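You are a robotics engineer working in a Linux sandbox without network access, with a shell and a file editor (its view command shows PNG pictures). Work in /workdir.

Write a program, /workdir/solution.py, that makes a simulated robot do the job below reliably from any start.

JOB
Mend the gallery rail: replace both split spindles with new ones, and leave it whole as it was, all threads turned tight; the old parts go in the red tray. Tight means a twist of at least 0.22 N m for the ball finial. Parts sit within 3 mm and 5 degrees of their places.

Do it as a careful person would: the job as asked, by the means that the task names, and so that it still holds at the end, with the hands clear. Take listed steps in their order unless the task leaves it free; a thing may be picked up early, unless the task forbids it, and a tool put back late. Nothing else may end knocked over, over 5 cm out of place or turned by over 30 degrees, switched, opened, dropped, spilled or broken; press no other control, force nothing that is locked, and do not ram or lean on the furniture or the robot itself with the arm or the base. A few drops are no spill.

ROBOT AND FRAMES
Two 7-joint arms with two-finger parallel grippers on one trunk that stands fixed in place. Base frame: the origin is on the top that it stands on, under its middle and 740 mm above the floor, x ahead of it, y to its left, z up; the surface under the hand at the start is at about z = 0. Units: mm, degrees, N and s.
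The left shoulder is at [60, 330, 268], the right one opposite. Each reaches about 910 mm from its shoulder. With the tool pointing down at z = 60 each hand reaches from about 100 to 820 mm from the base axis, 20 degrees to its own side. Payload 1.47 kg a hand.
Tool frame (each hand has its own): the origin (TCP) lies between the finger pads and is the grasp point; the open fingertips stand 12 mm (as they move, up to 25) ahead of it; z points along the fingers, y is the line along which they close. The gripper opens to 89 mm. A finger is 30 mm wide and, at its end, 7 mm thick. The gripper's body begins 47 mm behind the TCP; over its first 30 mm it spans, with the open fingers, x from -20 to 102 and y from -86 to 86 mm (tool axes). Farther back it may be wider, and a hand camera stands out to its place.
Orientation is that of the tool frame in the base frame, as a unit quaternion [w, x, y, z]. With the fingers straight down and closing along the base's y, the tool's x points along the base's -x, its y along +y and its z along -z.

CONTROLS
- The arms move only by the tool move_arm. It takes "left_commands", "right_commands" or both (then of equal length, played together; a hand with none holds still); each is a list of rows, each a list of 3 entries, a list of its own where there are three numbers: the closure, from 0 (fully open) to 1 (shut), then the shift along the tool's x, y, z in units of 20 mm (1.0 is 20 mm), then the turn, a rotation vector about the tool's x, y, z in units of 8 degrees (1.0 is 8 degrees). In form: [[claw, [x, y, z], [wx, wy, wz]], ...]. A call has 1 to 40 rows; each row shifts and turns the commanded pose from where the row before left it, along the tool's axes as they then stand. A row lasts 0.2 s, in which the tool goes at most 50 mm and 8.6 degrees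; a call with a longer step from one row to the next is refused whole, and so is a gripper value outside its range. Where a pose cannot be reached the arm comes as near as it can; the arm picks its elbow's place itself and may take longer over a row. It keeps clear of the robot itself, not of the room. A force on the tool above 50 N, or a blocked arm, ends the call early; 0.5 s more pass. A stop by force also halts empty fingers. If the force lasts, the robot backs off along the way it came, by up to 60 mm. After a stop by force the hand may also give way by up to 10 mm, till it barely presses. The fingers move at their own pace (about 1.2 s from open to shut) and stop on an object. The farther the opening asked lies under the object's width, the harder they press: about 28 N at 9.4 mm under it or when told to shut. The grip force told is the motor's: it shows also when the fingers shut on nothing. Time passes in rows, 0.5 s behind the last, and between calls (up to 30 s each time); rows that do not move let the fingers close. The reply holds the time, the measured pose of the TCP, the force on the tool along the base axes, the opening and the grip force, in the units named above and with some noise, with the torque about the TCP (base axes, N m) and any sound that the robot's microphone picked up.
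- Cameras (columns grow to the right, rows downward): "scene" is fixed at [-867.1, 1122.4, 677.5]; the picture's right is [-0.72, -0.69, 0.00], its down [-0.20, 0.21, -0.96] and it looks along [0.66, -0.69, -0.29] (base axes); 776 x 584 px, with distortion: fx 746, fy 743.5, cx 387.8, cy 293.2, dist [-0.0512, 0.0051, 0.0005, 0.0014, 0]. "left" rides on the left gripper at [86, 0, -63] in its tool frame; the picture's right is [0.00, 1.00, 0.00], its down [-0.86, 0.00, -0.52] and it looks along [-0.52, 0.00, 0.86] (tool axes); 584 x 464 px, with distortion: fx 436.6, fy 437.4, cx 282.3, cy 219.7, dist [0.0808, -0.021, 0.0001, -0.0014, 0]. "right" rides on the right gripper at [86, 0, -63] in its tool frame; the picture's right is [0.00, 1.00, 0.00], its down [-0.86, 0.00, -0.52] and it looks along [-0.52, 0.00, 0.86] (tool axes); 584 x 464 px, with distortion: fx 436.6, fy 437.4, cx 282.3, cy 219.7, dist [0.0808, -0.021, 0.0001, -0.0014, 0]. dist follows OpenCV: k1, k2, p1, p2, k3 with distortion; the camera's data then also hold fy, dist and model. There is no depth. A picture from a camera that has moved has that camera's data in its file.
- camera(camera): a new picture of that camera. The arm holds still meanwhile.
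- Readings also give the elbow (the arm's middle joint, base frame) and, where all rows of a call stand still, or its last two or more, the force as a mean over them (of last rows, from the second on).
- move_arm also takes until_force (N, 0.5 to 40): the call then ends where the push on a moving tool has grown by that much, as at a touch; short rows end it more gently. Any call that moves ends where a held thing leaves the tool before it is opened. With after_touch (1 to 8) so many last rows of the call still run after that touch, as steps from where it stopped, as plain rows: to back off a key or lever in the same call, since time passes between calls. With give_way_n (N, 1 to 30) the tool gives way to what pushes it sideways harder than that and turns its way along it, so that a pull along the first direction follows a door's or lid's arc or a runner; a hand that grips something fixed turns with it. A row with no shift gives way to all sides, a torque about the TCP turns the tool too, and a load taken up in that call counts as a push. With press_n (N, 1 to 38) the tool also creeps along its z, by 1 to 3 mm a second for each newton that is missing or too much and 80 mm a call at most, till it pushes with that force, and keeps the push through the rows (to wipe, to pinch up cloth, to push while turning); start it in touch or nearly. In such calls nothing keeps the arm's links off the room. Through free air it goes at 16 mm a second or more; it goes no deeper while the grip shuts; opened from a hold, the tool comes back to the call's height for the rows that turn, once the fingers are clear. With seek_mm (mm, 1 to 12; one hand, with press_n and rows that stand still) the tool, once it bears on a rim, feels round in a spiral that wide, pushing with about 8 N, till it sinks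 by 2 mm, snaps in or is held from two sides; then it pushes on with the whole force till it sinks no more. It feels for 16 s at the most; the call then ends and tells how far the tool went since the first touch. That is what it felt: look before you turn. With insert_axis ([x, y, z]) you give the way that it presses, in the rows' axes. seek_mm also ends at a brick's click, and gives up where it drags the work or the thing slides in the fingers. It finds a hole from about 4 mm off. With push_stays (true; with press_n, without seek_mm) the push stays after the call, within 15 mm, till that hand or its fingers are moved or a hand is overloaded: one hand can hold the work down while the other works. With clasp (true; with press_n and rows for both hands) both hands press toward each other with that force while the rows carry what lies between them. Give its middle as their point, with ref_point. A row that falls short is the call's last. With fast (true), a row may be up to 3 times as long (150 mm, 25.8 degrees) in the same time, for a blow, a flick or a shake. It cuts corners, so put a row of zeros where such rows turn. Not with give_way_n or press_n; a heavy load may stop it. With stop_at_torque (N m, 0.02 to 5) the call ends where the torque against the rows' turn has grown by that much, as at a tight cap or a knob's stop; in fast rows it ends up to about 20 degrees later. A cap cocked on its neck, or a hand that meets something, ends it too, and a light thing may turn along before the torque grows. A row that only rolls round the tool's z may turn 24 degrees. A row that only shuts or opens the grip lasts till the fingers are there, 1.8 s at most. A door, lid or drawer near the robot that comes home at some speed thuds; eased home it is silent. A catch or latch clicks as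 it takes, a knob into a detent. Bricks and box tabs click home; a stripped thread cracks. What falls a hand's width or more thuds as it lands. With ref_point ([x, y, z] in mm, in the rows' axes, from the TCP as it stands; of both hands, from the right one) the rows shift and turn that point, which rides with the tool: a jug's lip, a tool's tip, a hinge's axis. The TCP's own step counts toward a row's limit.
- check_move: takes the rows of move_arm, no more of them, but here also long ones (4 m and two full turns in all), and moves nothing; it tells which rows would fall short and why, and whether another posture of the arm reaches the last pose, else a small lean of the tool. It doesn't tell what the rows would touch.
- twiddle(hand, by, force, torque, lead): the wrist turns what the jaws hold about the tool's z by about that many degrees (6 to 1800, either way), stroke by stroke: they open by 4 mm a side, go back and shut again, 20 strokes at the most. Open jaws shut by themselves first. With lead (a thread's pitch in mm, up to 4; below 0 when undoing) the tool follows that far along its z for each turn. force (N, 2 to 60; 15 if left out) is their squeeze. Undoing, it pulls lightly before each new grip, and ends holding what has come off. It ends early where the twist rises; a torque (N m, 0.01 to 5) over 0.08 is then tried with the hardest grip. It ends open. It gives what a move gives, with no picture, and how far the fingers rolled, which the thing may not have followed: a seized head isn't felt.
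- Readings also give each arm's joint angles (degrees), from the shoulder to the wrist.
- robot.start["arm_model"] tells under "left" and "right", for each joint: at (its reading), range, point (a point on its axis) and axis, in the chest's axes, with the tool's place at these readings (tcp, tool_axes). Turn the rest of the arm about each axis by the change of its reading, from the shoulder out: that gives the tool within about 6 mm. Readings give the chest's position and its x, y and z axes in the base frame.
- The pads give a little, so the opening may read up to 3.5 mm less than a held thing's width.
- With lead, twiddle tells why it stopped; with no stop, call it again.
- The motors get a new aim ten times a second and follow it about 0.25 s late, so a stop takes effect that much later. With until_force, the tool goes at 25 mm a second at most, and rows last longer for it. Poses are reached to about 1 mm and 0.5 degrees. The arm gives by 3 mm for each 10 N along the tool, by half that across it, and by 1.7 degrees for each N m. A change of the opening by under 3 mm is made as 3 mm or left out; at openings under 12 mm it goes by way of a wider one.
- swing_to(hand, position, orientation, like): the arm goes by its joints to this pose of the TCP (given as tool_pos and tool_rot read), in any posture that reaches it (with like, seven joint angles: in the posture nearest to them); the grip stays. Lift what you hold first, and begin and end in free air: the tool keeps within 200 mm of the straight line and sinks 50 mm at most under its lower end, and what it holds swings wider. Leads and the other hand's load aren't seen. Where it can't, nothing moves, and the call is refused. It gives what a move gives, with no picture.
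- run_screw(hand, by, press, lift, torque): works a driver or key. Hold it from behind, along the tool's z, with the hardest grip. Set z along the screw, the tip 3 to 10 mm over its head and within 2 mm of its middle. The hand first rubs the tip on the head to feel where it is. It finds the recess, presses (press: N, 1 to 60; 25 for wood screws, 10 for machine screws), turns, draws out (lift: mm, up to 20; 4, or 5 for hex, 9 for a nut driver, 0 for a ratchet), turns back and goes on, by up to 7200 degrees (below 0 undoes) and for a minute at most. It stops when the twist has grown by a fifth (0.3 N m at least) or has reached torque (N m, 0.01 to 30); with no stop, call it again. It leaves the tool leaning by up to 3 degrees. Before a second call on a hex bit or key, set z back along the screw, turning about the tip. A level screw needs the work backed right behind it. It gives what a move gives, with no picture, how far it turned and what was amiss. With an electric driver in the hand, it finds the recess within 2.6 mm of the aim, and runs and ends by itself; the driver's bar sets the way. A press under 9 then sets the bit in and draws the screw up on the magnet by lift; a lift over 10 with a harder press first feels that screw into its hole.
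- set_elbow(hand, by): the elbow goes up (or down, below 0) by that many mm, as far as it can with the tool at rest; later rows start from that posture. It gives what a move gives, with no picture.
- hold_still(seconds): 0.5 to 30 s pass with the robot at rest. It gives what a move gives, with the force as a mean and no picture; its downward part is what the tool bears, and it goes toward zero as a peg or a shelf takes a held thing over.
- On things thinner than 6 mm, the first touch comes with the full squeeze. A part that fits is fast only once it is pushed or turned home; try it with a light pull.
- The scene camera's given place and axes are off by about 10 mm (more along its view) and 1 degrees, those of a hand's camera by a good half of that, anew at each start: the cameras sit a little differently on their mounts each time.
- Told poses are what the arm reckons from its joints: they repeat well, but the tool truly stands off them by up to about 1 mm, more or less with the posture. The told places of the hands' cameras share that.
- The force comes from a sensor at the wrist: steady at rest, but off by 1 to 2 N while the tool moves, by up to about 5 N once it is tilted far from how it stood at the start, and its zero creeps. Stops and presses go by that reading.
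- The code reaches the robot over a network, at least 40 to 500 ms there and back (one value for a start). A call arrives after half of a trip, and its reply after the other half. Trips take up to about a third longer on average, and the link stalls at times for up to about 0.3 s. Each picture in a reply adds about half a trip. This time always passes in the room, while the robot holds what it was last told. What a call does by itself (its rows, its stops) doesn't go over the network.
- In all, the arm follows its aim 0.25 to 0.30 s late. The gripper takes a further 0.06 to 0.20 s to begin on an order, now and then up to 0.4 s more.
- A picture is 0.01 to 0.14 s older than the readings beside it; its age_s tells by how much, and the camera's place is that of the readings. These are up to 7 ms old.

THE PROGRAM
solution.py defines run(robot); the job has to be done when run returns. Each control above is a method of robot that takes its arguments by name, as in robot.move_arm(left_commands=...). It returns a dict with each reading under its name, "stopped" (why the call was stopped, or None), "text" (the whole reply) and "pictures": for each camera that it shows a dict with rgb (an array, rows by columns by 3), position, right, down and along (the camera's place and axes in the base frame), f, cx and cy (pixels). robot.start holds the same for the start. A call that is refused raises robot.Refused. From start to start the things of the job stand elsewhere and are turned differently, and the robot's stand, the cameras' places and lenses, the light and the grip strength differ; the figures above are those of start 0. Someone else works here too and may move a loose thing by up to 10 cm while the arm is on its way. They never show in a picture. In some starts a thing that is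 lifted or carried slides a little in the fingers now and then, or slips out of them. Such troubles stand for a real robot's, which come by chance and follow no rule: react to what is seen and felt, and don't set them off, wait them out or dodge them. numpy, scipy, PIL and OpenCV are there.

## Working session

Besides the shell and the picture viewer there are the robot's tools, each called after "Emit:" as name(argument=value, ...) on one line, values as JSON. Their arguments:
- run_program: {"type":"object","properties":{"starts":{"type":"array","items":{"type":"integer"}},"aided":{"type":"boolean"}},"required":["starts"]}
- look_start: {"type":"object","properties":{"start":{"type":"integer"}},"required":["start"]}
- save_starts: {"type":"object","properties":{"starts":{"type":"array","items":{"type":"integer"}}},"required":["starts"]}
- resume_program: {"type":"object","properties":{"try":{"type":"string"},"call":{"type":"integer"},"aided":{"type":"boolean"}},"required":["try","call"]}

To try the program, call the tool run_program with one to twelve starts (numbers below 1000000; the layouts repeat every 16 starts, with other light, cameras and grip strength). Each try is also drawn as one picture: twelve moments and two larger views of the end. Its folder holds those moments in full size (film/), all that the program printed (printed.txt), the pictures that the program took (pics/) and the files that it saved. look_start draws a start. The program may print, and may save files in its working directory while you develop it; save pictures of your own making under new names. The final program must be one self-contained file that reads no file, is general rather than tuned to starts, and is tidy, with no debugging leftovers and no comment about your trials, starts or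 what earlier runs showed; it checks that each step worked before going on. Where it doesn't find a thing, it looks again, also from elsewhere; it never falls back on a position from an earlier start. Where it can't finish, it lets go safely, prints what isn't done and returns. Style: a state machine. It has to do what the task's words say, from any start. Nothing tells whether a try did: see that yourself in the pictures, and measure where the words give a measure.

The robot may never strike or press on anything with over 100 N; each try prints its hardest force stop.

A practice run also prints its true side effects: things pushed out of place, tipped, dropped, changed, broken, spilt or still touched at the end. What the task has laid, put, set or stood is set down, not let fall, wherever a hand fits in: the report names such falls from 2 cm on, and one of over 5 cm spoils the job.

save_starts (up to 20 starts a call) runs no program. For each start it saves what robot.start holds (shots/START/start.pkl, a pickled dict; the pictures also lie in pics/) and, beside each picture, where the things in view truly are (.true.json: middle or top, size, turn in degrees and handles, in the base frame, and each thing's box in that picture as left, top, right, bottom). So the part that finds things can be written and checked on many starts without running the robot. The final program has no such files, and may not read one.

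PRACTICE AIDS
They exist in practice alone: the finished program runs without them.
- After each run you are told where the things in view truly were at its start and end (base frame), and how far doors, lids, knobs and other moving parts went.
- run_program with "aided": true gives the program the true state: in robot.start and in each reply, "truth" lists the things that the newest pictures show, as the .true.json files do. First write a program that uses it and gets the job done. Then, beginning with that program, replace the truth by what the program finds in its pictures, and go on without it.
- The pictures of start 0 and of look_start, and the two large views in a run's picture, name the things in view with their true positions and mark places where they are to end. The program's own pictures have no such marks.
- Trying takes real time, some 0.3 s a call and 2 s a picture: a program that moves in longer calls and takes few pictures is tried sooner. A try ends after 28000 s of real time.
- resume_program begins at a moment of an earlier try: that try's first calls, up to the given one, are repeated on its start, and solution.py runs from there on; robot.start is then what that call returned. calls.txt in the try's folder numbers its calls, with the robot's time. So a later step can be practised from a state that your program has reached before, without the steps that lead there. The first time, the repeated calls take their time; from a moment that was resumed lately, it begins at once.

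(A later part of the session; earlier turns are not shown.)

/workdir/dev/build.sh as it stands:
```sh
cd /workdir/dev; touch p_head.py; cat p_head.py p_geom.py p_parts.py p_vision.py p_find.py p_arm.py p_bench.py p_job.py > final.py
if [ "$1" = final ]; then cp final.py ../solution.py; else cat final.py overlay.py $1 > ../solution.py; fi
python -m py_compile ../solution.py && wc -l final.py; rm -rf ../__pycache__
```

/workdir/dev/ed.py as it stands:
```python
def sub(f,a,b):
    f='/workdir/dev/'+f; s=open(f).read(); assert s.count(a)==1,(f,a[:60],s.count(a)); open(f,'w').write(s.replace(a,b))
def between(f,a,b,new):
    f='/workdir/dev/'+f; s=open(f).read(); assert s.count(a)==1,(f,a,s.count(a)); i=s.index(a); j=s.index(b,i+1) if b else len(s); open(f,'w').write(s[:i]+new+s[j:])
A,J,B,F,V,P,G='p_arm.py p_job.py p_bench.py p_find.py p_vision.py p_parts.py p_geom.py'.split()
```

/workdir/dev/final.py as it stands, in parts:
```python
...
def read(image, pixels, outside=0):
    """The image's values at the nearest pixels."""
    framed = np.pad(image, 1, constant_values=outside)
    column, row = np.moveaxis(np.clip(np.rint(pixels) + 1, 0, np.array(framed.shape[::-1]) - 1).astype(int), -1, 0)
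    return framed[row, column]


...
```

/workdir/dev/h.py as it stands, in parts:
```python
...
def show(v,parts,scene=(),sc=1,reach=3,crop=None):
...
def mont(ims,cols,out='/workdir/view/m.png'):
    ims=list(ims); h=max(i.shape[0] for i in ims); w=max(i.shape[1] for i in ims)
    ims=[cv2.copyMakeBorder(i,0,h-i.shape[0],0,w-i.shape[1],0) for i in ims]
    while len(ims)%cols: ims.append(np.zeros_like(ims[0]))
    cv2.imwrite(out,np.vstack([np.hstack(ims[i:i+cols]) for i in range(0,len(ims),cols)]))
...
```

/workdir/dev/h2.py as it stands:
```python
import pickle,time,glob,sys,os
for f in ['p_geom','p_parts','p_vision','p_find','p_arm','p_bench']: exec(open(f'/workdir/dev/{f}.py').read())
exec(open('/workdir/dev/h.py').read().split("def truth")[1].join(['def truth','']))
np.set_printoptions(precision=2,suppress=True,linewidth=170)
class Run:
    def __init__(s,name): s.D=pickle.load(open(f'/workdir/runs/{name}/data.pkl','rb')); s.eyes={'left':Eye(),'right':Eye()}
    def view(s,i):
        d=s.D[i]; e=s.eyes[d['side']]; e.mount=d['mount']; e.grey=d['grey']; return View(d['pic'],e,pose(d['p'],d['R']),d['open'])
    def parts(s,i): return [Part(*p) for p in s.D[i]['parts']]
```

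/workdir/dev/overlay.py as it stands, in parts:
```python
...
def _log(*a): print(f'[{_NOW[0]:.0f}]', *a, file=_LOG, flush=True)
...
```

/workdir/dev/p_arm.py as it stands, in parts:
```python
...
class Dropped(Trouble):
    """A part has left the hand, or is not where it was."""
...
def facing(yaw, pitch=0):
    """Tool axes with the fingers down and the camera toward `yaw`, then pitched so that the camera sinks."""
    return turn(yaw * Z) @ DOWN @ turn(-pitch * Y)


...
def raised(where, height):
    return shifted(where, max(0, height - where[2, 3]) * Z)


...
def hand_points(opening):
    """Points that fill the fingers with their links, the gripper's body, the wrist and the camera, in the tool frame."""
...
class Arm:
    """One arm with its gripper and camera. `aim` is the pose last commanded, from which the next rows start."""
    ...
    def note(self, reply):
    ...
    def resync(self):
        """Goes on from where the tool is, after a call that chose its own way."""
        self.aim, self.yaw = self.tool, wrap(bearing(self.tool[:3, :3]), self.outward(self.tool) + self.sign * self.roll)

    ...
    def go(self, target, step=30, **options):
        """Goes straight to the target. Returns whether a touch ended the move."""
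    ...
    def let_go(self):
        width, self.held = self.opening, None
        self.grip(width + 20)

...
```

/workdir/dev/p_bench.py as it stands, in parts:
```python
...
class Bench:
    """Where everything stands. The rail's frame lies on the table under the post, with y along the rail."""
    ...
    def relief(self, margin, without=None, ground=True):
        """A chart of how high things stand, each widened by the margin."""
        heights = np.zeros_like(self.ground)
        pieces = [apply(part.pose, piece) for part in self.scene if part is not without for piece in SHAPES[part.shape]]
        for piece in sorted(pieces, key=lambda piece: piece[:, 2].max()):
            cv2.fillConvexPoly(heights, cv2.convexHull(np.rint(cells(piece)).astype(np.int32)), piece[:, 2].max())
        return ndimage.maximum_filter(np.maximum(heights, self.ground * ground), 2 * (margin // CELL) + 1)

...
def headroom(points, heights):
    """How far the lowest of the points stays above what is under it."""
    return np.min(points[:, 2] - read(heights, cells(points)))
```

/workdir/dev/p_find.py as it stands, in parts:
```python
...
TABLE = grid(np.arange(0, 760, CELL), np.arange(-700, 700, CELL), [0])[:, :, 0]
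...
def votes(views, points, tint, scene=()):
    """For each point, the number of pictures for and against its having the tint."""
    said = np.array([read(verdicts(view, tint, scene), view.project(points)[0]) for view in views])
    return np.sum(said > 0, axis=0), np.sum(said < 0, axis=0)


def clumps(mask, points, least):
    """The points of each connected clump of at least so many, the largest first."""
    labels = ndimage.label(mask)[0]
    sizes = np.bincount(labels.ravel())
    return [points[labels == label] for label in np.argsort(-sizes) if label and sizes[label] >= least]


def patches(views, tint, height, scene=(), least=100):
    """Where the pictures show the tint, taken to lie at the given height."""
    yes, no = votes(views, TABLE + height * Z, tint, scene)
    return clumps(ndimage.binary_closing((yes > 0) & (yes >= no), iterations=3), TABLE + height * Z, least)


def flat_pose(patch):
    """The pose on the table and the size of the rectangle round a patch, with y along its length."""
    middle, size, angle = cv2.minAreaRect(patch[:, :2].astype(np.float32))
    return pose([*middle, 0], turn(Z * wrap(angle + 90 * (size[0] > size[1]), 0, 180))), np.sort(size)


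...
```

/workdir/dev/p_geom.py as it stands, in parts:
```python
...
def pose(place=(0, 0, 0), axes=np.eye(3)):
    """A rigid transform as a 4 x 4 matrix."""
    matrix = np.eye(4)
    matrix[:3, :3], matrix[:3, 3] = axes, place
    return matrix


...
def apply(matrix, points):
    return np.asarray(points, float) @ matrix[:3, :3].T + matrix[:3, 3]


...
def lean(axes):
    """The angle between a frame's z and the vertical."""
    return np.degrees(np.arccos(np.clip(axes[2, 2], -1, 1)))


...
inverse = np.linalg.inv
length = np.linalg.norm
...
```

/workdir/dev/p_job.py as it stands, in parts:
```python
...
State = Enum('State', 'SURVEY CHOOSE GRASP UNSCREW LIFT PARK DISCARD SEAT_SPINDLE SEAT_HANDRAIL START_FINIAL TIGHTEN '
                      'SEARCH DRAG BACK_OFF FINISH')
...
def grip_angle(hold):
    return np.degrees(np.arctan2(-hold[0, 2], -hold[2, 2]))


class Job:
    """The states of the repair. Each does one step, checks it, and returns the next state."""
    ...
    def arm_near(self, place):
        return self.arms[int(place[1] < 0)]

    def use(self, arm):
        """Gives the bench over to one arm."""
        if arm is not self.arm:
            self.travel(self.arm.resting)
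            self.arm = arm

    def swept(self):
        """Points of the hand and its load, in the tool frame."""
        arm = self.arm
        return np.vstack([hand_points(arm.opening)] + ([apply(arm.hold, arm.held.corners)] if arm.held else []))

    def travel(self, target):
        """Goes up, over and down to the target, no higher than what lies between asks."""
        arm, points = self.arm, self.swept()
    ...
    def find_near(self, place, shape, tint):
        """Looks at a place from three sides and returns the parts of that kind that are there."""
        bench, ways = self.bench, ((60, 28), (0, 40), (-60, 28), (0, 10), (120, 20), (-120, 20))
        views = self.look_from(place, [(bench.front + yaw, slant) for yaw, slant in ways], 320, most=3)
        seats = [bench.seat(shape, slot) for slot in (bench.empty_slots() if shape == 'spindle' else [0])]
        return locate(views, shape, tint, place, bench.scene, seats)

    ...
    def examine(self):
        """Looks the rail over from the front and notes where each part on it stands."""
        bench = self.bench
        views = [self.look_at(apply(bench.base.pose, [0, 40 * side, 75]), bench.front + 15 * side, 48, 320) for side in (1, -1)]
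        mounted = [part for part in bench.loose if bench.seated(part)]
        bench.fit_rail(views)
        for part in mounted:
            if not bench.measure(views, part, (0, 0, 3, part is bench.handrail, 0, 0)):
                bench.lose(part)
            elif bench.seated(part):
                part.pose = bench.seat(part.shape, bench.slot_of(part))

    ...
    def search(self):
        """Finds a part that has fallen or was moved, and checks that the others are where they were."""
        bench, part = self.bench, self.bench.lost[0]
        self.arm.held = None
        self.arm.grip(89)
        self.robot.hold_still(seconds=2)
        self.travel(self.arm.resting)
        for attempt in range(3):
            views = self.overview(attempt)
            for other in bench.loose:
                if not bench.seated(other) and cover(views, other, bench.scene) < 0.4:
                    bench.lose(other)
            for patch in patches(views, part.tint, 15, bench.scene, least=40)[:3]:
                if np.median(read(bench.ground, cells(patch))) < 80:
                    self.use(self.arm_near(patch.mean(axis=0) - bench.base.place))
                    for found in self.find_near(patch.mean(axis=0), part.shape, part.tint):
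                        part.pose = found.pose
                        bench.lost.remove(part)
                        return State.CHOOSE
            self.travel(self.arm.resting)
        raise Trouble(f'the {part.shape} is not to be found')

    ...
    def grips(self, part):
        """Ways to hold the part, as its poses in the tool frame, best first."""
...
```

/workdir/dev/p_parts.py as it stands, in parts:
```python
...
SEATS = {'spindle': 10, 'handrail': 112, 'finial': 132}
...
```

```bash
cd /workdir; awk '/STATE SEAT_HANDRAIL/{f=1} f{print; n++} n>60{exit}' runs/016_start13/log.txt | grep -v "gauge" | cut -c1-190 | grep -v "yaw -\?0 pitch -\?\(0\|16\) "; grep "found\|TROUB" runs/016_start13/log.txt | cut -c1-200; tail -qn1 runs/016*/log.txt
```

```text
[590] STATE SEAT_HANDRAIL ('handrail', 'dark') State.SEAT_HANDRAIL
[592]    move l [325.8  74.7 186.1] yaw -90 pitch 0 F [ 0.4 -0.1 -2.6] o 38.8 q4,7 141.0 -44.0  
[592]    TRUE handra[325, 75, 170] y-89 t0
[594]    move l [206.1  74.7 186.7] yaw -90 pitch -0 F [ 0.2  0.2 -2.2] o 38.8 q4,7 154.0 -31.0  
[594]    TRUE handra[205, 75, 171] y-90 t0
[595]    move l [206.   74.8 187. ] yaw -90 pitch -0 F [ 0.1  0.1 -2.3] o 38.8 q4,7 154.0 -31.0 {'until_force': 8} 
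[595]    look 68
[595]  hold [ 0.1  0.1 25.3] angle 0.2 handrail/dark mid=[205.9  74.7 171.7] lean=0.2 ERR=[ 0.9 -0.3 -0.3] t0
[596]    move l [205.8  75.4 172.3] yaw -90 pitch 0 F [ 0.2 -0.1 -2.2] o 38.8 q4,7 156.0 -31.0 {'until_force': 8} 
[596]    TRUE handra[205, 76, 157] y-90 t0
[602]    move l [205.9  74.6 137.7] yaw -90 pitch -0 F [ 0.3 -0.2 -1.8] o 38.8 q4,7 159.0 -31.0 {'until_force': 7} stopped in row 26 (left hand): the force on the tool changed by as much as 
[602]    TRUE handra[205, 75, 122] y-90 t0
[602]    look 69
[602]  hold [ 0.1  0.1 25.3] angle 0.2 handrail/dark mid=[205.8  74.5 122.4] lean=0.2 ERR=[ 0.8 -0.5  0.4] t0
[602]  gap 0.4 aimed [205.4  75.  112. ]
[604]    move l [205.8  74.7 137.6] yaw -90 pitch 0 F [ 0.   0.  -0.3] o 58.5 q4,7 159.0 -31.0  
[606]    move l [205.4  75.5 198. ] yaw -90 pitch -0 F [ 0.3  0.3 -0.6] o 58.5 q4,7 153.0 -31.0  
[606] STATE CHOOSE ('handrail', 'dark') State.SEAT_HANDRAIL
[610]    move l [338.4 150.7 252.7] yaw 15 pitch 17 F [ 0.7  0.5 -1.3] o 58.5 q4,7 129.0 38.0  
[610]    look 70
[612]    move l [338.   -0.6 252.9] yaw -15 pitch 17 F [-0.1  0.6 -0.3] o 58.5 q4,7 107.0 29.0  
[612]    look 71
[612]  rail 0.97 [206.   75.    0.    0.    0.    0.2] mount [-5.   3.  -1.4 -0.7  1.1 -0.2]
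[612]  measure True handrail/dark mid=[206.   75.  121.7] lean=0.0 ERR=[ 1.   0.  -0.3] t0 cover 0.99
[612] STATE GRASP ('finial', 'new') State.START_FINIAL
[615]    move l [337.9  -0.2 252.8] yaw -15 pitch 17 F [ 0.   0.7 -0.4] o 53.2 q4,7 107.0 29.0  
[618]    look 72
[621]    look 73
[621]  measure True finial/new mid=[391.1 274.5  25.3] lean=0.0 ERR=[ 1.1 -0.5  0.3] t0 cover 0.99
[628]    look 74
[628] STATE LIFT ('finial', 'new') State.START_FINIAL
[630]    TRUE ball f[390, 274, 51] y-93 t0
[630] STATE START_FINIAL ('finial', 'new') State.START_FINIAL
[632]    TRUE ball f[390, 275, 186] y-93 t0
[634]    move l [204.9  75.1 188.7] yaw 60 pitch 0 F [ 0.6  0.  -0.1] o 33.2 q4,7 153.0 103.0  
[634]    TRUE ball f[204, 75, 187] y-33 t0
[636]    move l [205.3  75.4 188.7] yaw 60 pitch 0 F [ 0.5  0.1 -0.4] o 33.2 q4,7 153.0 102.0  
[636]    look 75
[636]  hold [ 0.5  0.  26.7] angle 0.1 finial/new mid=[205.5  75.8 187.2] lean=0.3 ERR=[0.5 0.8 0.2] t0
[637]    move l [205.4  74.9 174.4] yaw 60 pitch 0 F [ 0.3  0.4 -0.7] o 33.2 q4,7 155.0 103.0 {'until_force': 8} 
[637]    TRUE ball f[205, 75, 173] y-33 t0
[640]    move l [205.8  74.6 169.6] yaw 60 pitch 0 F [ 0.2  0.8 -0.4] o 33.2 q4,7 155.0 103.0 {'until_force': 3} stopped in row 8 (left hand): the force on the tool changed by as much as was
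[640]    TRUE ball f[205, 75, 168] y-33 t0
[642]    move l [205.3  74.9 165.9] yaw -75 pitch -0 F [-1.2  2.3  5. ] o 33.2 q4,7 156.0 -18.0 {'press_n': 5} 
[642]    TRUE ball f[205, 75, 164] y-168 t0
[644]    move l [205.   75.4 165.9] yaw -75 pitch -0 F [ 0.2  0.8 -1.2] o 33.2 q4,7 156.0 -18.0 {'until_force': 4.5} stopped in row 6 (left hand): the force on the tool changed by as much as
[646]    move l [205.   75.4 165.9] yaw -75 pitch -0 F [-0.2  0.2 -0.6] o 33.2 q4,7 156.0 -18.0 {'until_force': 3} stopped in row 3 (left hand): the force on the tool changed by as much as w
[646] STATE TIGHTEN ('finial', 'new') State.START_FINIAL
[714]    twid l [205.8  75.4 159.6] yaw 84 pitch 0 F [ 0.3  0.8 -0.7] o 48.5 q4,7 154.0 -176.0 {'force': 30, 'by': 1800, 'lead': 1.25, 'torque': 0.35} 
[83]  found [233.4 406.9  50. ] ['spindle/new mid=[243.1 347.   64.2] lean=0.1 ERR=[ 1.1  0.  -0.8] t0', 'spindle/new mid=[243.  403.   64.2] lean=0.1 ERR=[ 1.   0.  -0.8] t0']
[866]  found [140.3  55.4  15. ] []
[887]  found [92.1 95.2 15. ] []
[928]  found [177.5 110.4  15. ] []
[977]  found [217.1 101.6  15. ] []
[983] TROUBLE Trouble('the handrail is not to be found')
[1026]  found [138.   59.9  15. ] ['handrail/dark mid=[204.8  74.6 122.5] lean=0.3 ERR=[-1.2 -1.4  0.5] t0']
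[1046] cpu 39
[792] cpu 24
[774] cpu 25
[800] cpu 24
[817] cpu 24
[862] cpu 24
```

```bash
cd /workdir; awk '/STATE TIGHTEN/{f=1} f{print; n++} n>28{exit}' runs/016_start13/log.txt | grep -v "gauge" | cut -c1-190; python - <<'EOF'
exec(open('/workdir/dev/h2.py').read())
R=Run('016_start13'); ims=[]
for i in (76,77):
    v=R.view(i); P=R.parts(i); ims.append(show(v,[p for p in P if p.shape in('spindle','finial','handrail','base')],P))
mont(ims,2)
EOF
```

```text
[646] STATE TIGHTEN ('finial', 'new') State.START_FINIAL
[714]    twid l [205.8  75.4 159.6] yaw 84 pitch 0 F [ 0.3  0.8 -0.7] o 48.5 q4,7 154.0 -176.0 {'force': 30, 'by': 1800, 'lead': 1.25, 'torque': 0.35} 
[714]    TRUE turned[206, 240, 67] y-90 t0 turned[206, 130, 67] y-90 t0 turned[206, -34, 67] y-90 t0 turned[206, -89, 67] y-90 t0 ball f[206, 76, 160] y171 t0 galler[206, 76, 72] y-90 t0
[779]    twid l [205.2  75.4 157.1] yaw 93 pitch 0 F [ 0.1  0.8 -0.6] o 48.5 q4,7 155.0 -176.0 {'force': 30, 'by': 1800, 'lead': 1.25, 'torque': 0.35} 
[779]    TRUE turned[207, 241, 67] y-93 t2 turned[207, 186, 67] y-90 t1 ball f[205, 75, 157] y-2 t0 split [282, -212, 15] y90 t92 split [281, -264, 15] y89 t92
[807]    twid l [205.3  75.2 157.5] yaw -157 pitch -0 F [ 0.4  0.6 -0.7] o 48.5 q4,7 157.0 -86.0 {'force': 30, 'by': 1800, 'lead': 1.25, 'torque': 0.35} the twist at the wrist rose to the to
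[807]    TRUE turned[203, -89, 67] y-90 t2
[808]    move l [205.3  75.2 157.5] yaw -157 pitch -0 F [ 0.2  0.6 -0.8] o 60.5 q4,7 157.0 -86.0  
[808]    TRUE turned[204, -34, 67] y-90 t1
[810]    move l [205.2  74.8 217.8] yaw -157 pitch -0 F [-0.1  0.6 -1.2] o 60.5 q4,7 150.0 -86.0  
[810] STATE CHOOSE ('finial', 'new') State.START_FINIAL
[812]    move l [205.4  75.2 222.9] yaw -157 pitch -0 F [ 0.1  0.7 -0.8] o 60.5 q4,7 149.0 -86.0  
[817]    move l [338.8 150.1 253.1] yaw 15 pitch 17 F [-0.3  0.8 -0.8] o 60.5 q4,7 129.0 41.0  
[817]    look 76
[820]    move l [339.1  -1.1 253.5] yaw -15 pitch 17 F [ 0.5  0.7 -0.6] o 60.5 q4,7 107.0 28.0  
[820]    look 77
[820]  rail 0.77 [206.3  75.3   0.    0.    0.   -0.5] mount [-5.   3.  -1.4 -0.7  1.1 -0.2]
[820]  measure False handrail/dark mid=[206.3  75.1 121.5] lean=0.0 ERR=[ 0.3 -0.9 -0.5] t0 cover 0.97
[820]  measure True finial/new mid=[206.3  75.3 157.2] lean=0.0 ERR=[1.3 0.3 0.2] t0 cover 0.98
[820] STATE SEARCH ('finial', 'new') State.START_FINIAL
[823]    move l [338.8  -0.6 253.3] yaw -15 pitch 17 F [ 0.3  0.9 -0.6] o 88.8 q4,7 107.0 28.0  
[829]    move l [301.6 430.5 399.5] yaw -0 pitch 0 F [ 0.   0.7 -0.7] o 88.8 q4,7 121.0 6.0  
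[830]    move l [300.4 430.1 399.7] yaw -0 pitch -0 F [ 0.2  0.6 -0.8] o 88.8 q4,7 121.0 6.0  
[831]    move l [300.5 430.1 399.7] yaw -0 pitch -0 F [ 0.3  0.7 -0.8] o 88.8 q4,7 121.0 6.0  
[832]    move r [ 299.2 -429.6  399.7] yaw -0 pitch -0 F [0.2 0.4 0.1] o 37.5 q4,7 119.0 29.0  
[834]    move l [359.  319.8 379. ] yaw 0 pitch -16 F [ 0.5  0.5 -0.5] o 88.8 q4,7 134.0 21.0  
[834]    look 78
[837]    move l [359.6  39.5 379.9] yaw 0 pitch -16 F [ 0.8  0.  -0.8] o 88.8 q4,7 116.0 50.0  
[837]    look 79
```

View /workdir/view/m.png

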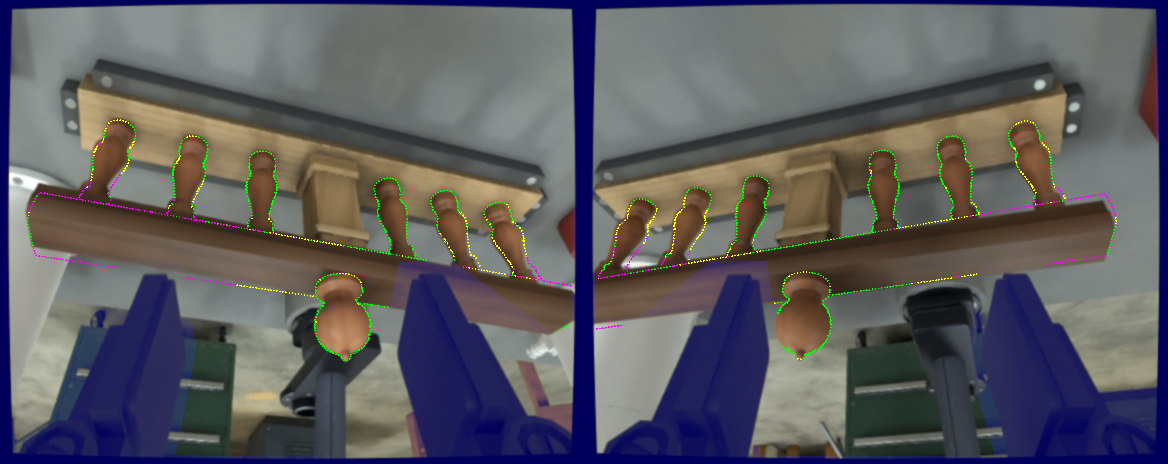

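```bash
cd /workdir; python - <<'EOF'
exec(open('dev/ed.py').read())
sub(J,'''        arm = self.arm
        arm.held = None
        for _ in range(6):
''','''        arm = self.arm
        arm.let_go()
        for _ in range(6):
            arm.go(raised(arm.aim, SEATS['finial'] + 36))
''')
sub(J,"(0, 0, 3, part is bench.handrail, 0, 0)","(0, 0, 3, 1, 0, 1) if part is bench.handrail else (0, 0, 3, 0, 0, 0)")
between(J,"            for patch in patches(views, part.tint, 15","            self.travel(self.arm.resting)\n        raise",'''            for place in sightings(views, part.tint, bench.scene, bench.ground < 80)[:3]:
                self.use(self.arm_near(place - bench.base.place))
                for found in self.find_near(place, part.shape, part.tint):
                    part.pose = found.pose
                    bench.lost.remove(part)
                    return State.CHOOSE
''')
sub(F,"def flat_pose",'''def sightings(views, tint, scene, within):
    """Places over the chart's marked cells where something outside the scene shows the tint, the likeliest first."""
    space = TABLE[::3, ::3, None] + np.arange(8, 190, 8)[:, None] * Z
    yes, no = votes(views, space, tint, scene)
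    shown = (yes > 0) & (no == 0) & within[::3, ::3, None]
    clouds = clumps(shown & (yes > 1), space, 12) + clumps(shown & (space[..., 2] < 20), space, 12)
    return [np.median(cloud, axis=0) for cloud in clouds]


def flat_pose''')
EOF
cat > dev/inj.py <<'EOF'


# ======== DEV: drops on purpose, to practise recovery
_INJ = dict(rng=None, done=set(), left=None, P=dict(handrail=0.6, split=0.4, new=0.6, finial=0.5))
_send = Arm.send
def _inj_send(arm, rows, **o):
    job = _T.get('job'); I = _INJ
    if I['rng'] is None: I['rng'] = np.random.default_rng(int(_tm.time() * 1000) % 2**31)
    if not arm.held or _T['state'] in ('GRASP', 'UNSCREW', 'TIGHTEN'):
        I['left'] = None; return _send(arm, rows, **o)
    part = arm.held; kind = part.tint if part.shape == 'spindle' else part.shape
    key = (id(part), job.errand)
    if key not in I['done']:
        I['done'].add(key)
        I['left'] = I['rng'].uniform(10, dict(handrail=330, split=480, new=380, finial=480)[kind]) if I['rng'].random() < I['P'][kind] else None
    if I['left'] is not None and 'press_n' not in o:
        for k, row in enumerate(rows):
            I['left'] -= 20 * length(row[1])
            if I['left'] < 0:
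                I['left'] = None; claw = 1 - (arm.opening + 9) / 89
                rows = rows[:k] + [[claw, r[1], r[2]] for r in rows[k:k + 3]] + [[claw, [0, 0, 0], [0, 0, 0]]] * 2
                _log('INJECT', kind, job.errand); o.pop('until_force', None)
                arm.note(arm.robot.move_arm(**{arm.side + '_commands': rows[:40]}, **o)); arm.resync(); arm.claw = claw
                raise Dropped(f'(injected) {kind} at {arm.tool[:3, 3].round()}')
    return _send(arm, rows, **o)
Arm.send = _inj_send
EOF
cat > dev/sum.py <<'EOF'
import sys,glob,re
for d in sorted(glob.glob(f'/workdir/runs/{sys.argv[1]}*')):
    print('==',d.split('/')[-1]); seen=False; last=None
    for l in open(d+'/log.txt'):
        l=l.rstrip()
        if 'TROUBLE' in l: seen=True
        if seen and re.search('TROUBLE|found|measure False|STATE DRAG|Error|STATE PARK',l):
            l=re.sub(r'\s+',' ',l).replace('TROUBLE ','').replace('Trouble','').replace('Dropped','D').replace('State.','')
            print('  ',l[:150])
EOF
sh dev/build.sh inj.py
```

```text
1302 final.py
```

Emit:
run_program(starts=[0,4,8,20,21,22], aided=true)

```text
start 0: the program ran to its end; ended at 1041 s after 494 calls; force stops 0; side effects: none; picture: runs/017_start0/film.png
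truly, at the start (base frame, mm): turned spindle middle [205.0, 140.0, 67.0], turned -90.0 degrees; turned spindle middle [242.0, 303.0, 65.0], turned -90.0 degrees; turned spindle middle [205.0, 30.0, 67.0], turned -90.0 degrees; turned spindle middle [242.0, 247.0, 65.0], turned -90.0 degrees; turned spindle middle [205.0, -135.0, 67.0], turned -90.0 degrees; turned spindle middle [205.0, -190.0, 67.0], turned -90.0 degrees; handrail middle [205.0, -25.0, 122.0], turned -90.0 degrees; ball finial middle [205.0, -25.0, 157.0], turned -90.0 degrees; split spindle middle [205.0, 85.0, 67.0], turned -90.0 degrees; split spindle middle [205.0, -80.0, 67.0], turned -90.0 degrees; rail leaflet middle [522.0, -345.0, 133.0], turned -79.0 degrees; gallery rail base middle [205.0, -25.0, 72.0], turned -90.0 degrees; red tray middle [275.0, -345.0, 20.0], turned -90.0 degrees
truly, at the end (base frame, mm): turned spindle middle [205.0, 141.0, 67.0], turned -90.0 degrees; turned spindle middle [274.0, 109.0, 11.0], turned -12.0 degrees; turned spindle middle [205.0, 31.0, 67.0], turned -90.0 degrees; turned spindle middle [205.0, 86.0, 67.0], turned -90.0 degrees; turned spindle middle [205.0, -135.0, 67.0], turned -90.0 degrees; turned spindle middle [205.0, -190.0, 67.0], turned -90.0 degrees; handrail middle [315.0, -28.0, 10.0], turned -93.0 degrees; ball finial middle [401.0, 175.0, 25.0], turned -91.0 degrees; split spindle middle [283.0, -333.0, 15.0], turned 88.0 degrees; split spindle middle [281.0, -365.0, 15.0], turned 89.0 degrees; scrap tray top [274.0, -345.0, 4.0], turned -90.0 degrees; rail leaflet middle [522.0, -345.0, 133.0], turned -79.0 degrees; red tray middle [274.0, -345.0, 20.0], turned -90.0 degrees
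PARK: (injected) handrail at [326. -25. 186.]
SEAT_SPINDLE: (injected) new at [279.  68. 132.]
DRAG: the spindle had to be drawn into the open
DRAG: the spindle had to be drawn into the open
DRAG: the spindle had to be drawn into the open
DRAG: the spindle had to be drawn into the open
DRAG: the spindle had to be drawn into the open
Not done: a sound spindle is missing from the rail; the handrail is not on; the finial is not on and tight

start 4: the program ran to its end; ended at 912 s after 503 calls; force stops 0; side effects: none; picture: runs/017_start4/film.png
truly, at the start (base frame, mm): turned spindle middle [205.0, 240.0, 67.0], turned -90.0 degrees; turned spindle middle [242.0, 403.0, 65.0], turned -90.0 degrees; turned spindle middle [205.0, 130.0, 67.0], turned -90.0 degrees; turned spindle middle [242.0, 347.0, 65.0], turned -90.0 degrees; turned spindle middle [205.0, -35.0, 67.0], turned -90.0 degrees; turned spindle middle [205.0, -90.0, 67.0], turned -90.0 degrees; handrail middle [205.0, 75.0, 122.0], turned -90.0 degrees; ball finial middle [205.0, 75.0, 157.0], turned -90.0 degrees; split spindle middle [205.0, 185.0, 67.0], turned -90.0 degrees; split spindle middle [205.0, 20.0, 67.0], turned -90.0 degrees; scrap tray top [275.0, -245.0, 4.0], turned -90.0 degrees; rail leaflet middle [551.0, -217.0, 133.0], turned -107.0 degrees; gallery rail base middle [205.0, 75.0, 72.0], turned -90.0 degrees; red tray middle [275.0, -245.0, 20.0], turned -90.0 degrees
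truly, at the end (base frame, mm): turned spindle middle [205.0, 240.0, 67.0], turned -90.0 degrees; turned spindle middle [242.0, 403.0, 65.0], turned -90.0 degrees; turned spindle middle [205.0, 130.0, 67.0], turned -90.0 degrees; turned spindle middle [242.0, 347.0, 65.0], turned -90.0 degrees; turned spindle middle [205.0, -35.0, 67.0], turned -90.0 degrees; turned spindle middle [205.0, -90.0, 67.0], turned -90.0 degrees; handrail middle [323.0, 77.0, 10.0], turned -92.0 degrees; ball finial middle [390.0, 274.0, 25.0], turned -91.0 degrees; split spindle middle [300.0, -150.0, 11.0], turned -95.0 degrees; split spindle middle [284.0, -275.0, 15.0], turned 89.0 degrees; scrap tray top [275.0, -245.0, 4.0], turned -90.0 degrees; red tray middle [275.0, -245.0, 20.0], turned -90.0 degrees
PARK: (injected) handrail at [324.  76.  56.]
DISCARD: (injected) split at [ 298. -110.  142.]
DRAG: the spindle had to be drawn into the open
DRAG: the spindle had to be drawn into the open
DRAG: the spindle had to be drawn into the open
DRAG: the spindle had to be drawn into the open
DRAG: the spindle had to be drawn into the open
Not done: a split spindle is not in the tray; a sound spindle is missing from the rail; the handrail is not on; the finial is not on and tight

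start 8: the program ran to its end; ended at 1152 s after 579 calls; force stops 0; side effects: none; picture: runs/017_start8/film.png
truly, at the start (base frame, mm): turned spindle middle [205.0, 190.0, 67.0], turned -90.0 degrees; turned spindle middle [242.0, 353.0, 65.0], turned -90.0 degrees; turned spindle middle [205.0, 80.0, 67.0], turned -90.0 degrees; turned spindle middle [242.0, 297.0, 65.0], turned -90.0 degrees; turned spindle middle [205.0, -85.0, 67.0], turned -90.0 degrees; turned spindle middle [205.0, -140.0, 67.0], turned -90.0 degrees; handrail middle [205.0, 25.0, 122.0], turned -90.0 degrees; ball finial middle [205.0, 25.0, 157.0], turned -90.0 degrees; split spindle middle [205.0, 135.0, 67.0], turned -90.0 degrees; split spindle middle [205.0, -30.0, 67.0], turned -90.0 degrees; scrap tray top [275.0, -295.0, 4.0], turned -90.0 degrees; rail leaflet middle [528.0, -320.0, 133.0], turned -97.0 degrees; gallery rail base middle [205.0, 25.0, 72.0], turned -90.0 degrees; red tray middle [275.0, -295.0, 20.0], turned -90.0 degrees
truly, at the end (base frame, mm): turned spindle middle [205.0, 190.0, 67.0], turned -90.0 degrees; turned spindle middle [434.0, 372.0, 11.0], turned -156.0 degrees; turned spindle middle [205.0, 80.0, 67.0], turned -90.0 degrees; turned spindle middle [205.0, 135.0, 67.0], turned -90.0 degrees; turned spindle middle [205.0, -85.0, 67.0], turned -90.0 degrees; turned spindle middle [205.0, -140.0, 67.0], turned -90.0 degrees; handrail middle [324.0, 25.0, 10.0], turned -90.0 degrees; ball finial middle [402.0, 225.0, 25.0], turned -93.0 degrees; split spindle middle [280.0, -266.0, 15.0], turned 93.0 degrees; split spindle middle [282.0, -318.0, 15.0], turned -99.0 degrees; scrap tray top [275.0, -295.0, 4.0],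 turned -90.0 degrees; rail leaflet middle [528.0, -320.0, 133.0], turned -97.0 degrees; red tray middle [275.0, -295.0, 20.0], turned -90.0 degrees
truly, parts that move: near roller conveyor number twenty-seven roller turns from 0 (shut) to 360 (open) degrees: 0 at the start, 0 to 0 on the way, 0 at the end
LIFT: (injected) split at [262. -30. 136.]
LIFT: the spindle slipped out of the left hand
DRAG: the spindle had to be drawn into the open
DRAG: the spindle had to be drawn into the open
DRAG: the spindle had to be drawn into the open
PARK: the spindle slipped out of the left hand
DRAG: the spindle had to be drawn into the open
DRAG: the spindle had to be drawn into the open
Not done: a sound spindle is missing from the rail; the handrail is not on; the finial is not on and tight

start 20: the program ran to its end; ended at 1189 s after 525 calls; force stops 0; side effects: none; picture: runs/017_start20/film.png
truly, at the start (base frame, mm): turned spindle middle [205.0, 240.0, 67.0], turned -90.0 degrees; turned spindle middle [242.0, 403.0, 65.0], turned -90.0 degrees; turned spindle middle [205.0, 130.0, 67.0], turned -90.0 degrees; turned spindle middle [242.0, 347.0, 65.0], turned -90.0 degrees; turned spindle middle [205.0, -35.0, 67.0], turned -90.0 degrees; turned spindle middle [205.0, -90.0, 67.0], turned -90.0 degrees; handrail middle [205.0, 75.0, 122.0], turned -90.0 degrees; ball finial middle [205.0, 75.0, 157.0], turned -90.0 degrees; split spindle middle [205.0, 185.0, 67.0], turned -90.0 degrees; split spindle middle [205.0, 20.0, 67.0], turned -90.0 degrees; rail leaflet middle [551.0, -217.0, 133.0], turned -107.0 degrees; gallery rail base middle [205.0, 75.0, 72.0], turned -90.0 degrees
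truly, at the end (base frame, mm): turned spindle middle [204.0, 240.0, 67.0], turned -89.0 degrees; turned spindle middle [298.0, 265.0, 11.0], turned -159.0 degrees; turned spindle middle [204.0, 130.0, 67.0], turned -92.0 degrees; turned spindle middle [205.0, 185.0, 67.0], turned -91.0 degrees; turned spindle middle [204.0, -34.0, 67.0], turned -90.0 degrees; turned spindle middle [204.0, -89.0, 67.0], turned -90.0 degrees; handrail middle [349.0, 74.0, 10.0], turned -91.0 degrees; ball finial middle [274.0, 147.0, 25.0], turned 0.0 degrees; split spindle middle [280.0, -213.0, 15.0], turned 90.0 degrees; split spindle middle [285.0, -267.0, 15.0], turned 93.0 degrees; scrap tray top [275.0, -245.0, 4.0], turned -90.0 degrees; red tray middle [275.0, -245.0, 20.0], turned -90.0 degrees
PARK: (injected) finial at [296. 170. 193.]
PARK: (injected) handrail at [344.  76.  55.]
DISCARD: (injected) split at [ 309. -267.  106.]
SEAT_SPINDLE: (injected) new at [203. 185. 116.]
SEAT_SPINDLE: (injected) new at [284. 255. 159.]
DRAG: the spindle had to be drawn into the open
DRAG: the spindle had to be drawn into the open
DRAG: the spindle had to be drawn into the open
DRAG: the spindle had to be drawn into the open
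DRAG: the spindle had to be drawn into the open
Not done: a sound spindle is missing from the rail; the handrail is not on; the finial is not on and tight

start 21: the program ran to its end; ended at 1057 s after 506 calls; force stops 0; side effects: none; picture: runs/017_start21/film.png
truly, at the start (base frame, mm): turned spindle middle [205.0, 240.0, 67.0], turned -90.0 degrees; turned spindle middle [205.0, 130.0, 67.0], turned -90.0 degrees; turned spindle middle [205.0, -35.0, 67.0], turned -90.0 degrees; turned spindle middle [205.0, -90.0, 67.0], turned -90.0 degrees; handrail middle [205.0, 75.0, 122.0], turned -90.0 degrees; ball finial middle [205.0, 75.0, 157.0], turned -90.0 degrees; split spindle middle [205.0, 185.0, 67.0], turned -90.0 degrees; split spindle middle [205.0, 20.0, 67.0], turned -90.0 degrees; scrap tray top [275.0, -245.0, 4.0], turned -90.0 degrees; rail leaflet middle [556.0, -185.0, 133.0], turned -92.0 degrees; gallery rail base middle [205.0, 75.0, 72.0], turned -90.0 degrees; red tray middle [275.0, -245.0, 20.0], turned -90.0 degrees
truly, at the end (base frame, mm): turned spindle middle [206.0, 241.0, 67.0], turned -90.0 degrees; turned spindle middle [205.0, 20.0, 67.0], turned -90.0 degrees; turned spindle middle [205.0, 130.0, 67.0], turned -90.0 degrees; turned spindle middle [206.0, 186.0, 67.0], turned -90.0 degrees; turned spindle middle [205.0, -35.0, 67.0], turned -90.0 degrees; turned spindle middle [204.0, -90.0, 67.0], turned -90.0 degrees; handrail middle [205.0, 75.0, 122.0], turned -90.0 degrees; ball finial middle [205.0, 75.0, 157.0], turned 155.0 degrees; split spindle middle [282.0, -222.0, 15.0], turned 90.0 degrees; split spindle middle [225.0, -254.0, 15.0], turned 34.0 degrees; scrap tray top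 [275.0, -245.0, 4.0], turned -90.0 degrees; red tray middle [275.0, -245.0, 20.0], turned -90.0 degrees
PARK: (injected) finial at [399. 275.  57.]
DISCARD: (injected) split at [ 304. -242.  141.]
SEAT_HANDRAIL: (injected) handrail at [324.  74. 156.]
START_FINIAL: (injected) finial at [403. 279. 188.]
The rail is mended.

start 22: the program ran to its end; ended at 1090 s after 578 calls; force stops 0; side effects: none; picture: runs/017_start22/film.png
truly, at the start (base frame, mm): turned spindle middle [205.0, 240.0, 67.0], turned -90.0 degrees; turned spindle middle [242.0, 403.0, 65.0], turned -90.0 degrees; turned spindle middle [205.0, 130.0, 67.0], turned -90.0 degrees; turned spindle middle [242.0, 347.0, 65.0], turned -90.0 degrees; turned spindle middle [205.0, -35.0, 67.0], turned -90.0 degrees; turned spindle middle [205.0, -90.0, 67.0], turned -90.0 degrees; handrail middle [205.0, 75.0, 122.0], turned -90.0 degrees; ball finial middle [205.0, 75.0, 157.0], turned -90.0 degrees; split spindle middle [205.0, 185.0, 67.0], turned -90.0 degrees; split spindle middle [205.0, 20.0, 67.0], turned -90.0 degrees; scrap tray top [275.0, -245.0, 4.0], turned -90.0 degrees; rail leaflet middle [598.0, -138.0, 133.0], turned -81.0 degrees; gallery rail base middle [205.0, 75.0, 72.0], turned -90.0 degrees; red tray middle [275.0, -245.0, 20.0], turned -90.0 degrees; near roller conveyor number twenty-seven roller middle [810.0, -90.0, 12.0], turned to 0.0 degrees (shut 0.0, open 360.0)
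truly, at the end (base frame, mm): turned spindle middle [204.0, 240.0, 67.0], turned -90.0 degrees; turned spindle middle [283.0, 218.0, 11.0], turned 176.0 degrees; turned spindle middle [205.0, 129.0, 67.0], turned -90.0 degrees; turned spindle middle [205.0, 184.0, 67.0], turned -90.0 degrees; turned spindle middle [205.0, -35.0, 67.0], turned -90.0 degrees; turned spindle middle [205.0, -90.0, 67.0], turned -90.0 degrees; handrail middle [326.0, 75.0, 10.0], turned -90.0 degrees; ball finial middle [410.0, 227.0, 16.0], turned -164.0 degrees; split spindle middle [283.0, -233.0, 15.0], turned 91.0 degrees; split spindle middle [296.0, -282.0, 15.0], turned 89.0 degrees; scrap tray top [278.0, -263.0, 4.0], turned -92.0 degrees; red tray middle [278.0, -263.0, 20.0], turned -92.0 degrees
truly, parts that move: near roller conveyor number twenty-seven roller turns from 0 (shut) to 360 (open) degrees: 0 at the start, 0 to 0 on the way, 0 at the end
PARK: (injected) finial at [398. 276.  56.]
DISCARD: (injected) split at [ 310. -268.   44.]
LIFT: (injected) split at [248. 185. 134.]
SEAT_SPINDLE: (injected) new at [269.  79. 134.]
DRAG: the spindle had to be drawn into the open
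DRAG: the spindle had to be drawn into the open
DRAG: the spindle had to be drawn into the open
DRAG: the spindle had to be drawn into the open
DRAG: the spindle had to be drawn into the open
Not done: a sound spindle is missing from the rail; the handrail is not on; the finial is not on and tight
```

```bash
cd /workdir; python dev/sum.py 017_start8 | head -40; grep -c "check" runs/017_start8/log.txt; grep "check" runs/017_start8/log.txt | cut -c1-200 | sed -n '1,3p;40,42p'
cat >> dev/h2.py <<'EOF'
exec(open('/workdir/dev/p_job.py').read())
def bench_of(R,i):
    P=R.parts(i); b=Bench(P[0].pose); b.spindles=[p for p in P if p.shape=='spindle']
    for p in P:
        if p.shape in('handrail','finial','tray'): setattr(b,p.shape,p)
    return b
def fake_job(b,side='left'):
    j=Job.__new__(Job); a=Arm.__new__(Arm); a.side=side; a.sign=1 if side=='left' else -1; a.yaw=0; a.held=None; a.opening=38; a.aim=pose([300,0,300],facing(0)); a.reaches=lambda *t:True
    j.arm=a; j.bench=b; return j
EOF
python - <<'EOF'
exec(open('/workdir/dev/h2.py').read())
R=Run('017_start8'); b=bench_of(R,-1); j=fake_job(b)
for p in b.spindles: print(p.tint,p.middle,lean(p.pose),p.lowest)
p=[p for p in b.spindles if p.tint=='new' and lean(p.pose)>30]
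i=-1
while not p: i-=1; b=bench_of(R,i); j=fake_job(b); p=[p for p in b.spindles if p.tint=='new' and lean(p.pose)>30]
p=p[0]; print(p.middle,p.lowest,lean(p.pose)); H=b.relief(0,without=p); pts=hand_points(36.5)
for h in j.grips(p)[:14]:
    t=p.pose@inverse(h); print(round(grip_angle(h)),t[:3,3],round(t[2,1],2),round(headroom(apply(t,pts),H),1))
EOF
```

```text
== 017_start8
   [411] D('(injected) split at [262. -30. 136.]')
   [457] found [324. -64. 40.] ['spindle/split mid=[327.1 -63.9 29.2] lean=100.1 ERR=[0.1 0.1 0.2] t100']
   [656] D('the spindle slipped out of the left hand')
   [698] found [390. 371. 16.] ['spindle/new mid=[399.2 370.6 11.7] lean=92.4 ERR=[-0.8 0.6 0.7] t92']
   [718] STATE DRAG ('spindle', 'new') SEAT_SPINDLE
   [737] D('the spindle had to be drawn into the open')
   [784] found [390. 398. 16.] ['spindle/new mid=[396.6 395.4 11.6] lean=92.1 ERR=[-1.4 0.4 0.6] t92']
   [795] STATE DRAG ('spindle', 'new') SEAT_SPINDLE
   [815] D('the spindle had to be drawn into the open')
   [860] found [390. 410. 16.] ['spindle/new mid=[396.3 407.4 11.9] lean=92.3 ERR=[-0.7 0.4 0.9] t92']
   [881] STATE DRAG ('spindle', 'new') SEAT_SPINDLE
   [900] D('the spindle had to be drawn into the open')
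   [944] found [390. 428. 16.] ['spindle/new mid=[395.3 425.1 11.3] lean=92.2 ERR=[-0.7 0.1 0.3] t92']
   [974] STATE PARK ('spindle', 'new') SEAT_SPINDLE
   [980] D('the spindle slipped out of the left hand')
   [1025] found [432. 368. 8.] ['spindle/new mid=[431.5 371.3 11.7] lean=92.6 ERR=[-0.5 0.3 0.7] t92']
   [1044] STATE DRAG ('spindle', 'new') SEAT_SPINDLE
   [1066] D('the spindle had to be drawn into the open')
   [1109] found [432. 368. 8.] ['spindle/new mid=[432.9 371.9 11.1] lean=92.5 ERR=[-1.1 -0.1 0.1] t92']
   [1120] STATE DRAG ('spindle', 'new') SEAT_SPINDLE
   [1140] D('the spindle had to be drawn into the open')
2
[1015]    check left hand would fall short: row 3 (row 3: the arm is stretched; short by 20.0 mm and 5.0 degrees; no clear posture reaches the last pose from here; it does with the tool turned by [21.
[1100]    check left hand would fall short: row 3 (row 3: the arm is stretched; short by 21.0 mm and 6.0 degrees; no clear posture reaches the last pose from here; it does with the tool turned by [21.
new [ 204.01 -139.71   66.6 ] 1.7075472925031877e-06 9.999999999999996
new [204.   -84.71  66.6 ] 1.7075472925031877e-06 9.999999999999996
split [ 283.49 -318.33   15.  ] 90.0 3.1999999999999975
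new [203.96  80.29  66.6 ] 1.7075472925031877e-06 9.999999999999996
split [ 281.1  -267.05   15.  ] 90.0 3.1999999999999957
new [203.93 190.29  66.6 ] 1.7075472925031877e-06 9.999999999999996
new [432.88 371.88  11.07] 92.52498754968606 -0.3219601553512028
new [203.95 135.29  66.6 ] 1.7075472925031877e-06 9.999999999999996
[432.88 371.88  11.07] -0.3219601553512028 92.52498754968606
40 [417.58 408.98  13.15] -0.07 -15.1
40 [418.21 409.23  13.14] 0.11 -16.0
40 [418.82 409.47  13.01] 0.28 -19.5
40 [416.97 408.72  13.04] -0.24 -18.8
40 [419.41 409.7   12.77] 0.44 -22.1
40 [416.38 408.48  12.83] -0.41 -21.7
55 [417.37 409.01  15.84] -0.07 -14.1
55 [418.43 409.44  15.81] 0.11 -15.0
55 [416.33 408.58  15.66] -0.24 -17.8
55 [419.47 409.85  15.6 ] 0.28 -18.5
55 [420.47 410.23  15.19] 0.44 -21.3
55 [415.33 408.16  15.29] -0.41 -20.8
60 [415.95 410.32  27.78] -0.07 -2.3
60 [418.96 411.53  27.72] 0.11 -3.2
```

```bash
cd /workdir; awk -F'[][]' '$2>=955 && $2<=981' runs/017_start8/log.txt | grep -v look | cut -c1-170; awk -F'[][]' '$2>=648 && $2<=657' runs/017_start8/log.txt | grep -v look | cut -c1-170; python dev/sum.py 017_start22 | head -12;  grep -n "red tr" runs/017_start22/log.txt | cut -c1-100 | head
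```

```text
[955]    move l [336.3 -49.5 253.4] yaw -15 pitch 17 F [0.8 0.4 0.5] o 39.1 q4,7 99.0 41.0  
[962]    move l [441.8 423.5 151.6] yaw 178 pitch -16 F [1.1 0.3 0.5] o 39.1 q4,7 125.0 172.0  
[965]    move l [435.8 424.4  84.8] yaw 178 pitch -2 F [0.6 0.4 0.9] o 39.1 q4,7 143.0 164.0  
[965]  measure True spindle/new mid=[396.1 424.8  10.7] lean=92.5 ERR=[ 0.1 -0.2 -0.3] t92 cover 1.00
[967]    move l [435.9 422.3  68.8] yaw 178 pitch -3 F [0.4 0.2 0.5] o 39.1 q4,7 143.0 170.0 {'until_force': 8} 
[970]    move l [434.3 423.4  24.5] yaw 178 pitch -3 F [0.2 0.4 3.2] o 39.1 q4,7 144.0 175.0 {'until_force': 8} 
[972]    move l [434.9 421.9  25.7] yaw 178 pitch -3 F [-0.3 -2.6  6.1] o 18.4 q4,7 144.0 175.0  
[972]  gauge 0.82 [95.2  1.2 16.1] angle 89.9
[972] STATE LIFT ('spindle', 'new') State.SEAT_SPINDLE
[974]    move l [433.7 423.1  49.8] yaw 178 pitch -3 F [0.5 0.1 0.4] o 18.4 q4,7 144.0 171.0 {'until_force': 15} 
[974]    TRUE turned[395, 425, 36] y-91 t92
[974] STATE PARK ('spindle', 'new') State.SEAT_SPINDLE
[976]    move l [433.6 422.3 138.6] yaw 178 pitch -3 F [0.5 0.3 0.7] o 18.4 q4,7 140.0 160.0  
[976]    TRUE turned[395, 425, 124] y-91 t92
[980]    move l [439.5 344.4 138.4] yaw 84 pitch -1 F [0.8 0.3 0.4] o 0.0 q4,7 144.0 76.0  stopped in row 13 (left hand): the held thing left the tool; the commanded pose
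[980]    TRUE turned[432, 371, 11] y-155 t92
[980] TROUBLE Dropped('the spindle slipped out of the left hand')
[980] STATE SEARCH ('spindle', 'new') State.SEAT_SPINDLE
[649]    move l [241.  353.5  97.9] yaw 0 pitch 20 F [0.7 0.2 0.9] o 38.9 q4,7 165.0 6.0 {'until_force': 8} 
[651]    move l [241.1 353.4  97.9] yaw 0 pitch 20 F [1.  0.3 0.5] o 18.4 q4,7 165.0 6.0  
[651]  gauge 0.80 [30.8  0.4 84.5] angle 20.6
[651] STATE LIFT ('spindle', 'new') State.SEAT_SPINDLE
[654]    move l [242.1 353.5 124.2] yaw 0 pitch 20 F [0.8 0.3 0.6] o 18.4 q4,7 163.0 7.0 {'until_force': 15} 
[654]    TRUE turned[243, 353, 91] y-90 t0
[656]    move l [296.3 352.8 132.1] yaw 0 pitch 20 F [0.8 0.6 0.6] o 0.0 q4,7 153.0 5.0  stopped in row 4 (left hand): the held thing left the tool; the commanded pose is
[656]    TRUE turned[398, 361, 12] y62 t93 ball f[402, 225, 25] y-93 t0
[656] TROUBLE Dropped('the spindle slipped out of the left hand')
[656] STATE SEARCH ('spindle', 'new') State.SEAT_SPINDLE
== 017_start22
   [310] D('(injected) finial at [398. 276. 56.]')
   [351] found [408. 230. 24.] ['finial/new mid=[409.8 227.5 16.7] lean=87.1 ERR=[-0.2 0.5 0.7] t87']
   [378] STATE PARK ('handrail', 'dark') PARK
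   [445] D('(injected) split at [ 310. -268. 44.]')
   [486] found [ 288. -280. 16.] ['spindle/split mid=[ 295.5 -282.5 16.5] lean=92.1 ERR=[-0.5 -0.5 1.5] t92']
   [516] D('(injected) split at [248. 185. 134.]')
   [556] found [222. -4. 40.] []
   [570] found [216. 164. 8.] ['spindle/split mid=[204.5 184.8 66.8] lean=0.1 ERR=[-0.5 -0.2 -0.2] t0']
   [730] D('(injected) new at [269. 79. 134.]')
   [770] found [288. 50. 64.] ['spindle/new mid=[271.2 59.1 11.1] lean=92.6 ERR=[-0.8 -0.9 0.1] t92']
   [792] STATE DRAG ('spindle', 'new') SEAT_SPINDLE
204:[447]    TRUE split [296, -282, 15] y89 t92 red tr[278, -262, 20] y-92 t0
602:[1011]    TRUE turned[282, 184, 11] y176 t92 split [296, -282, 15] y89 t92 red tr[278, -263, 20]
```

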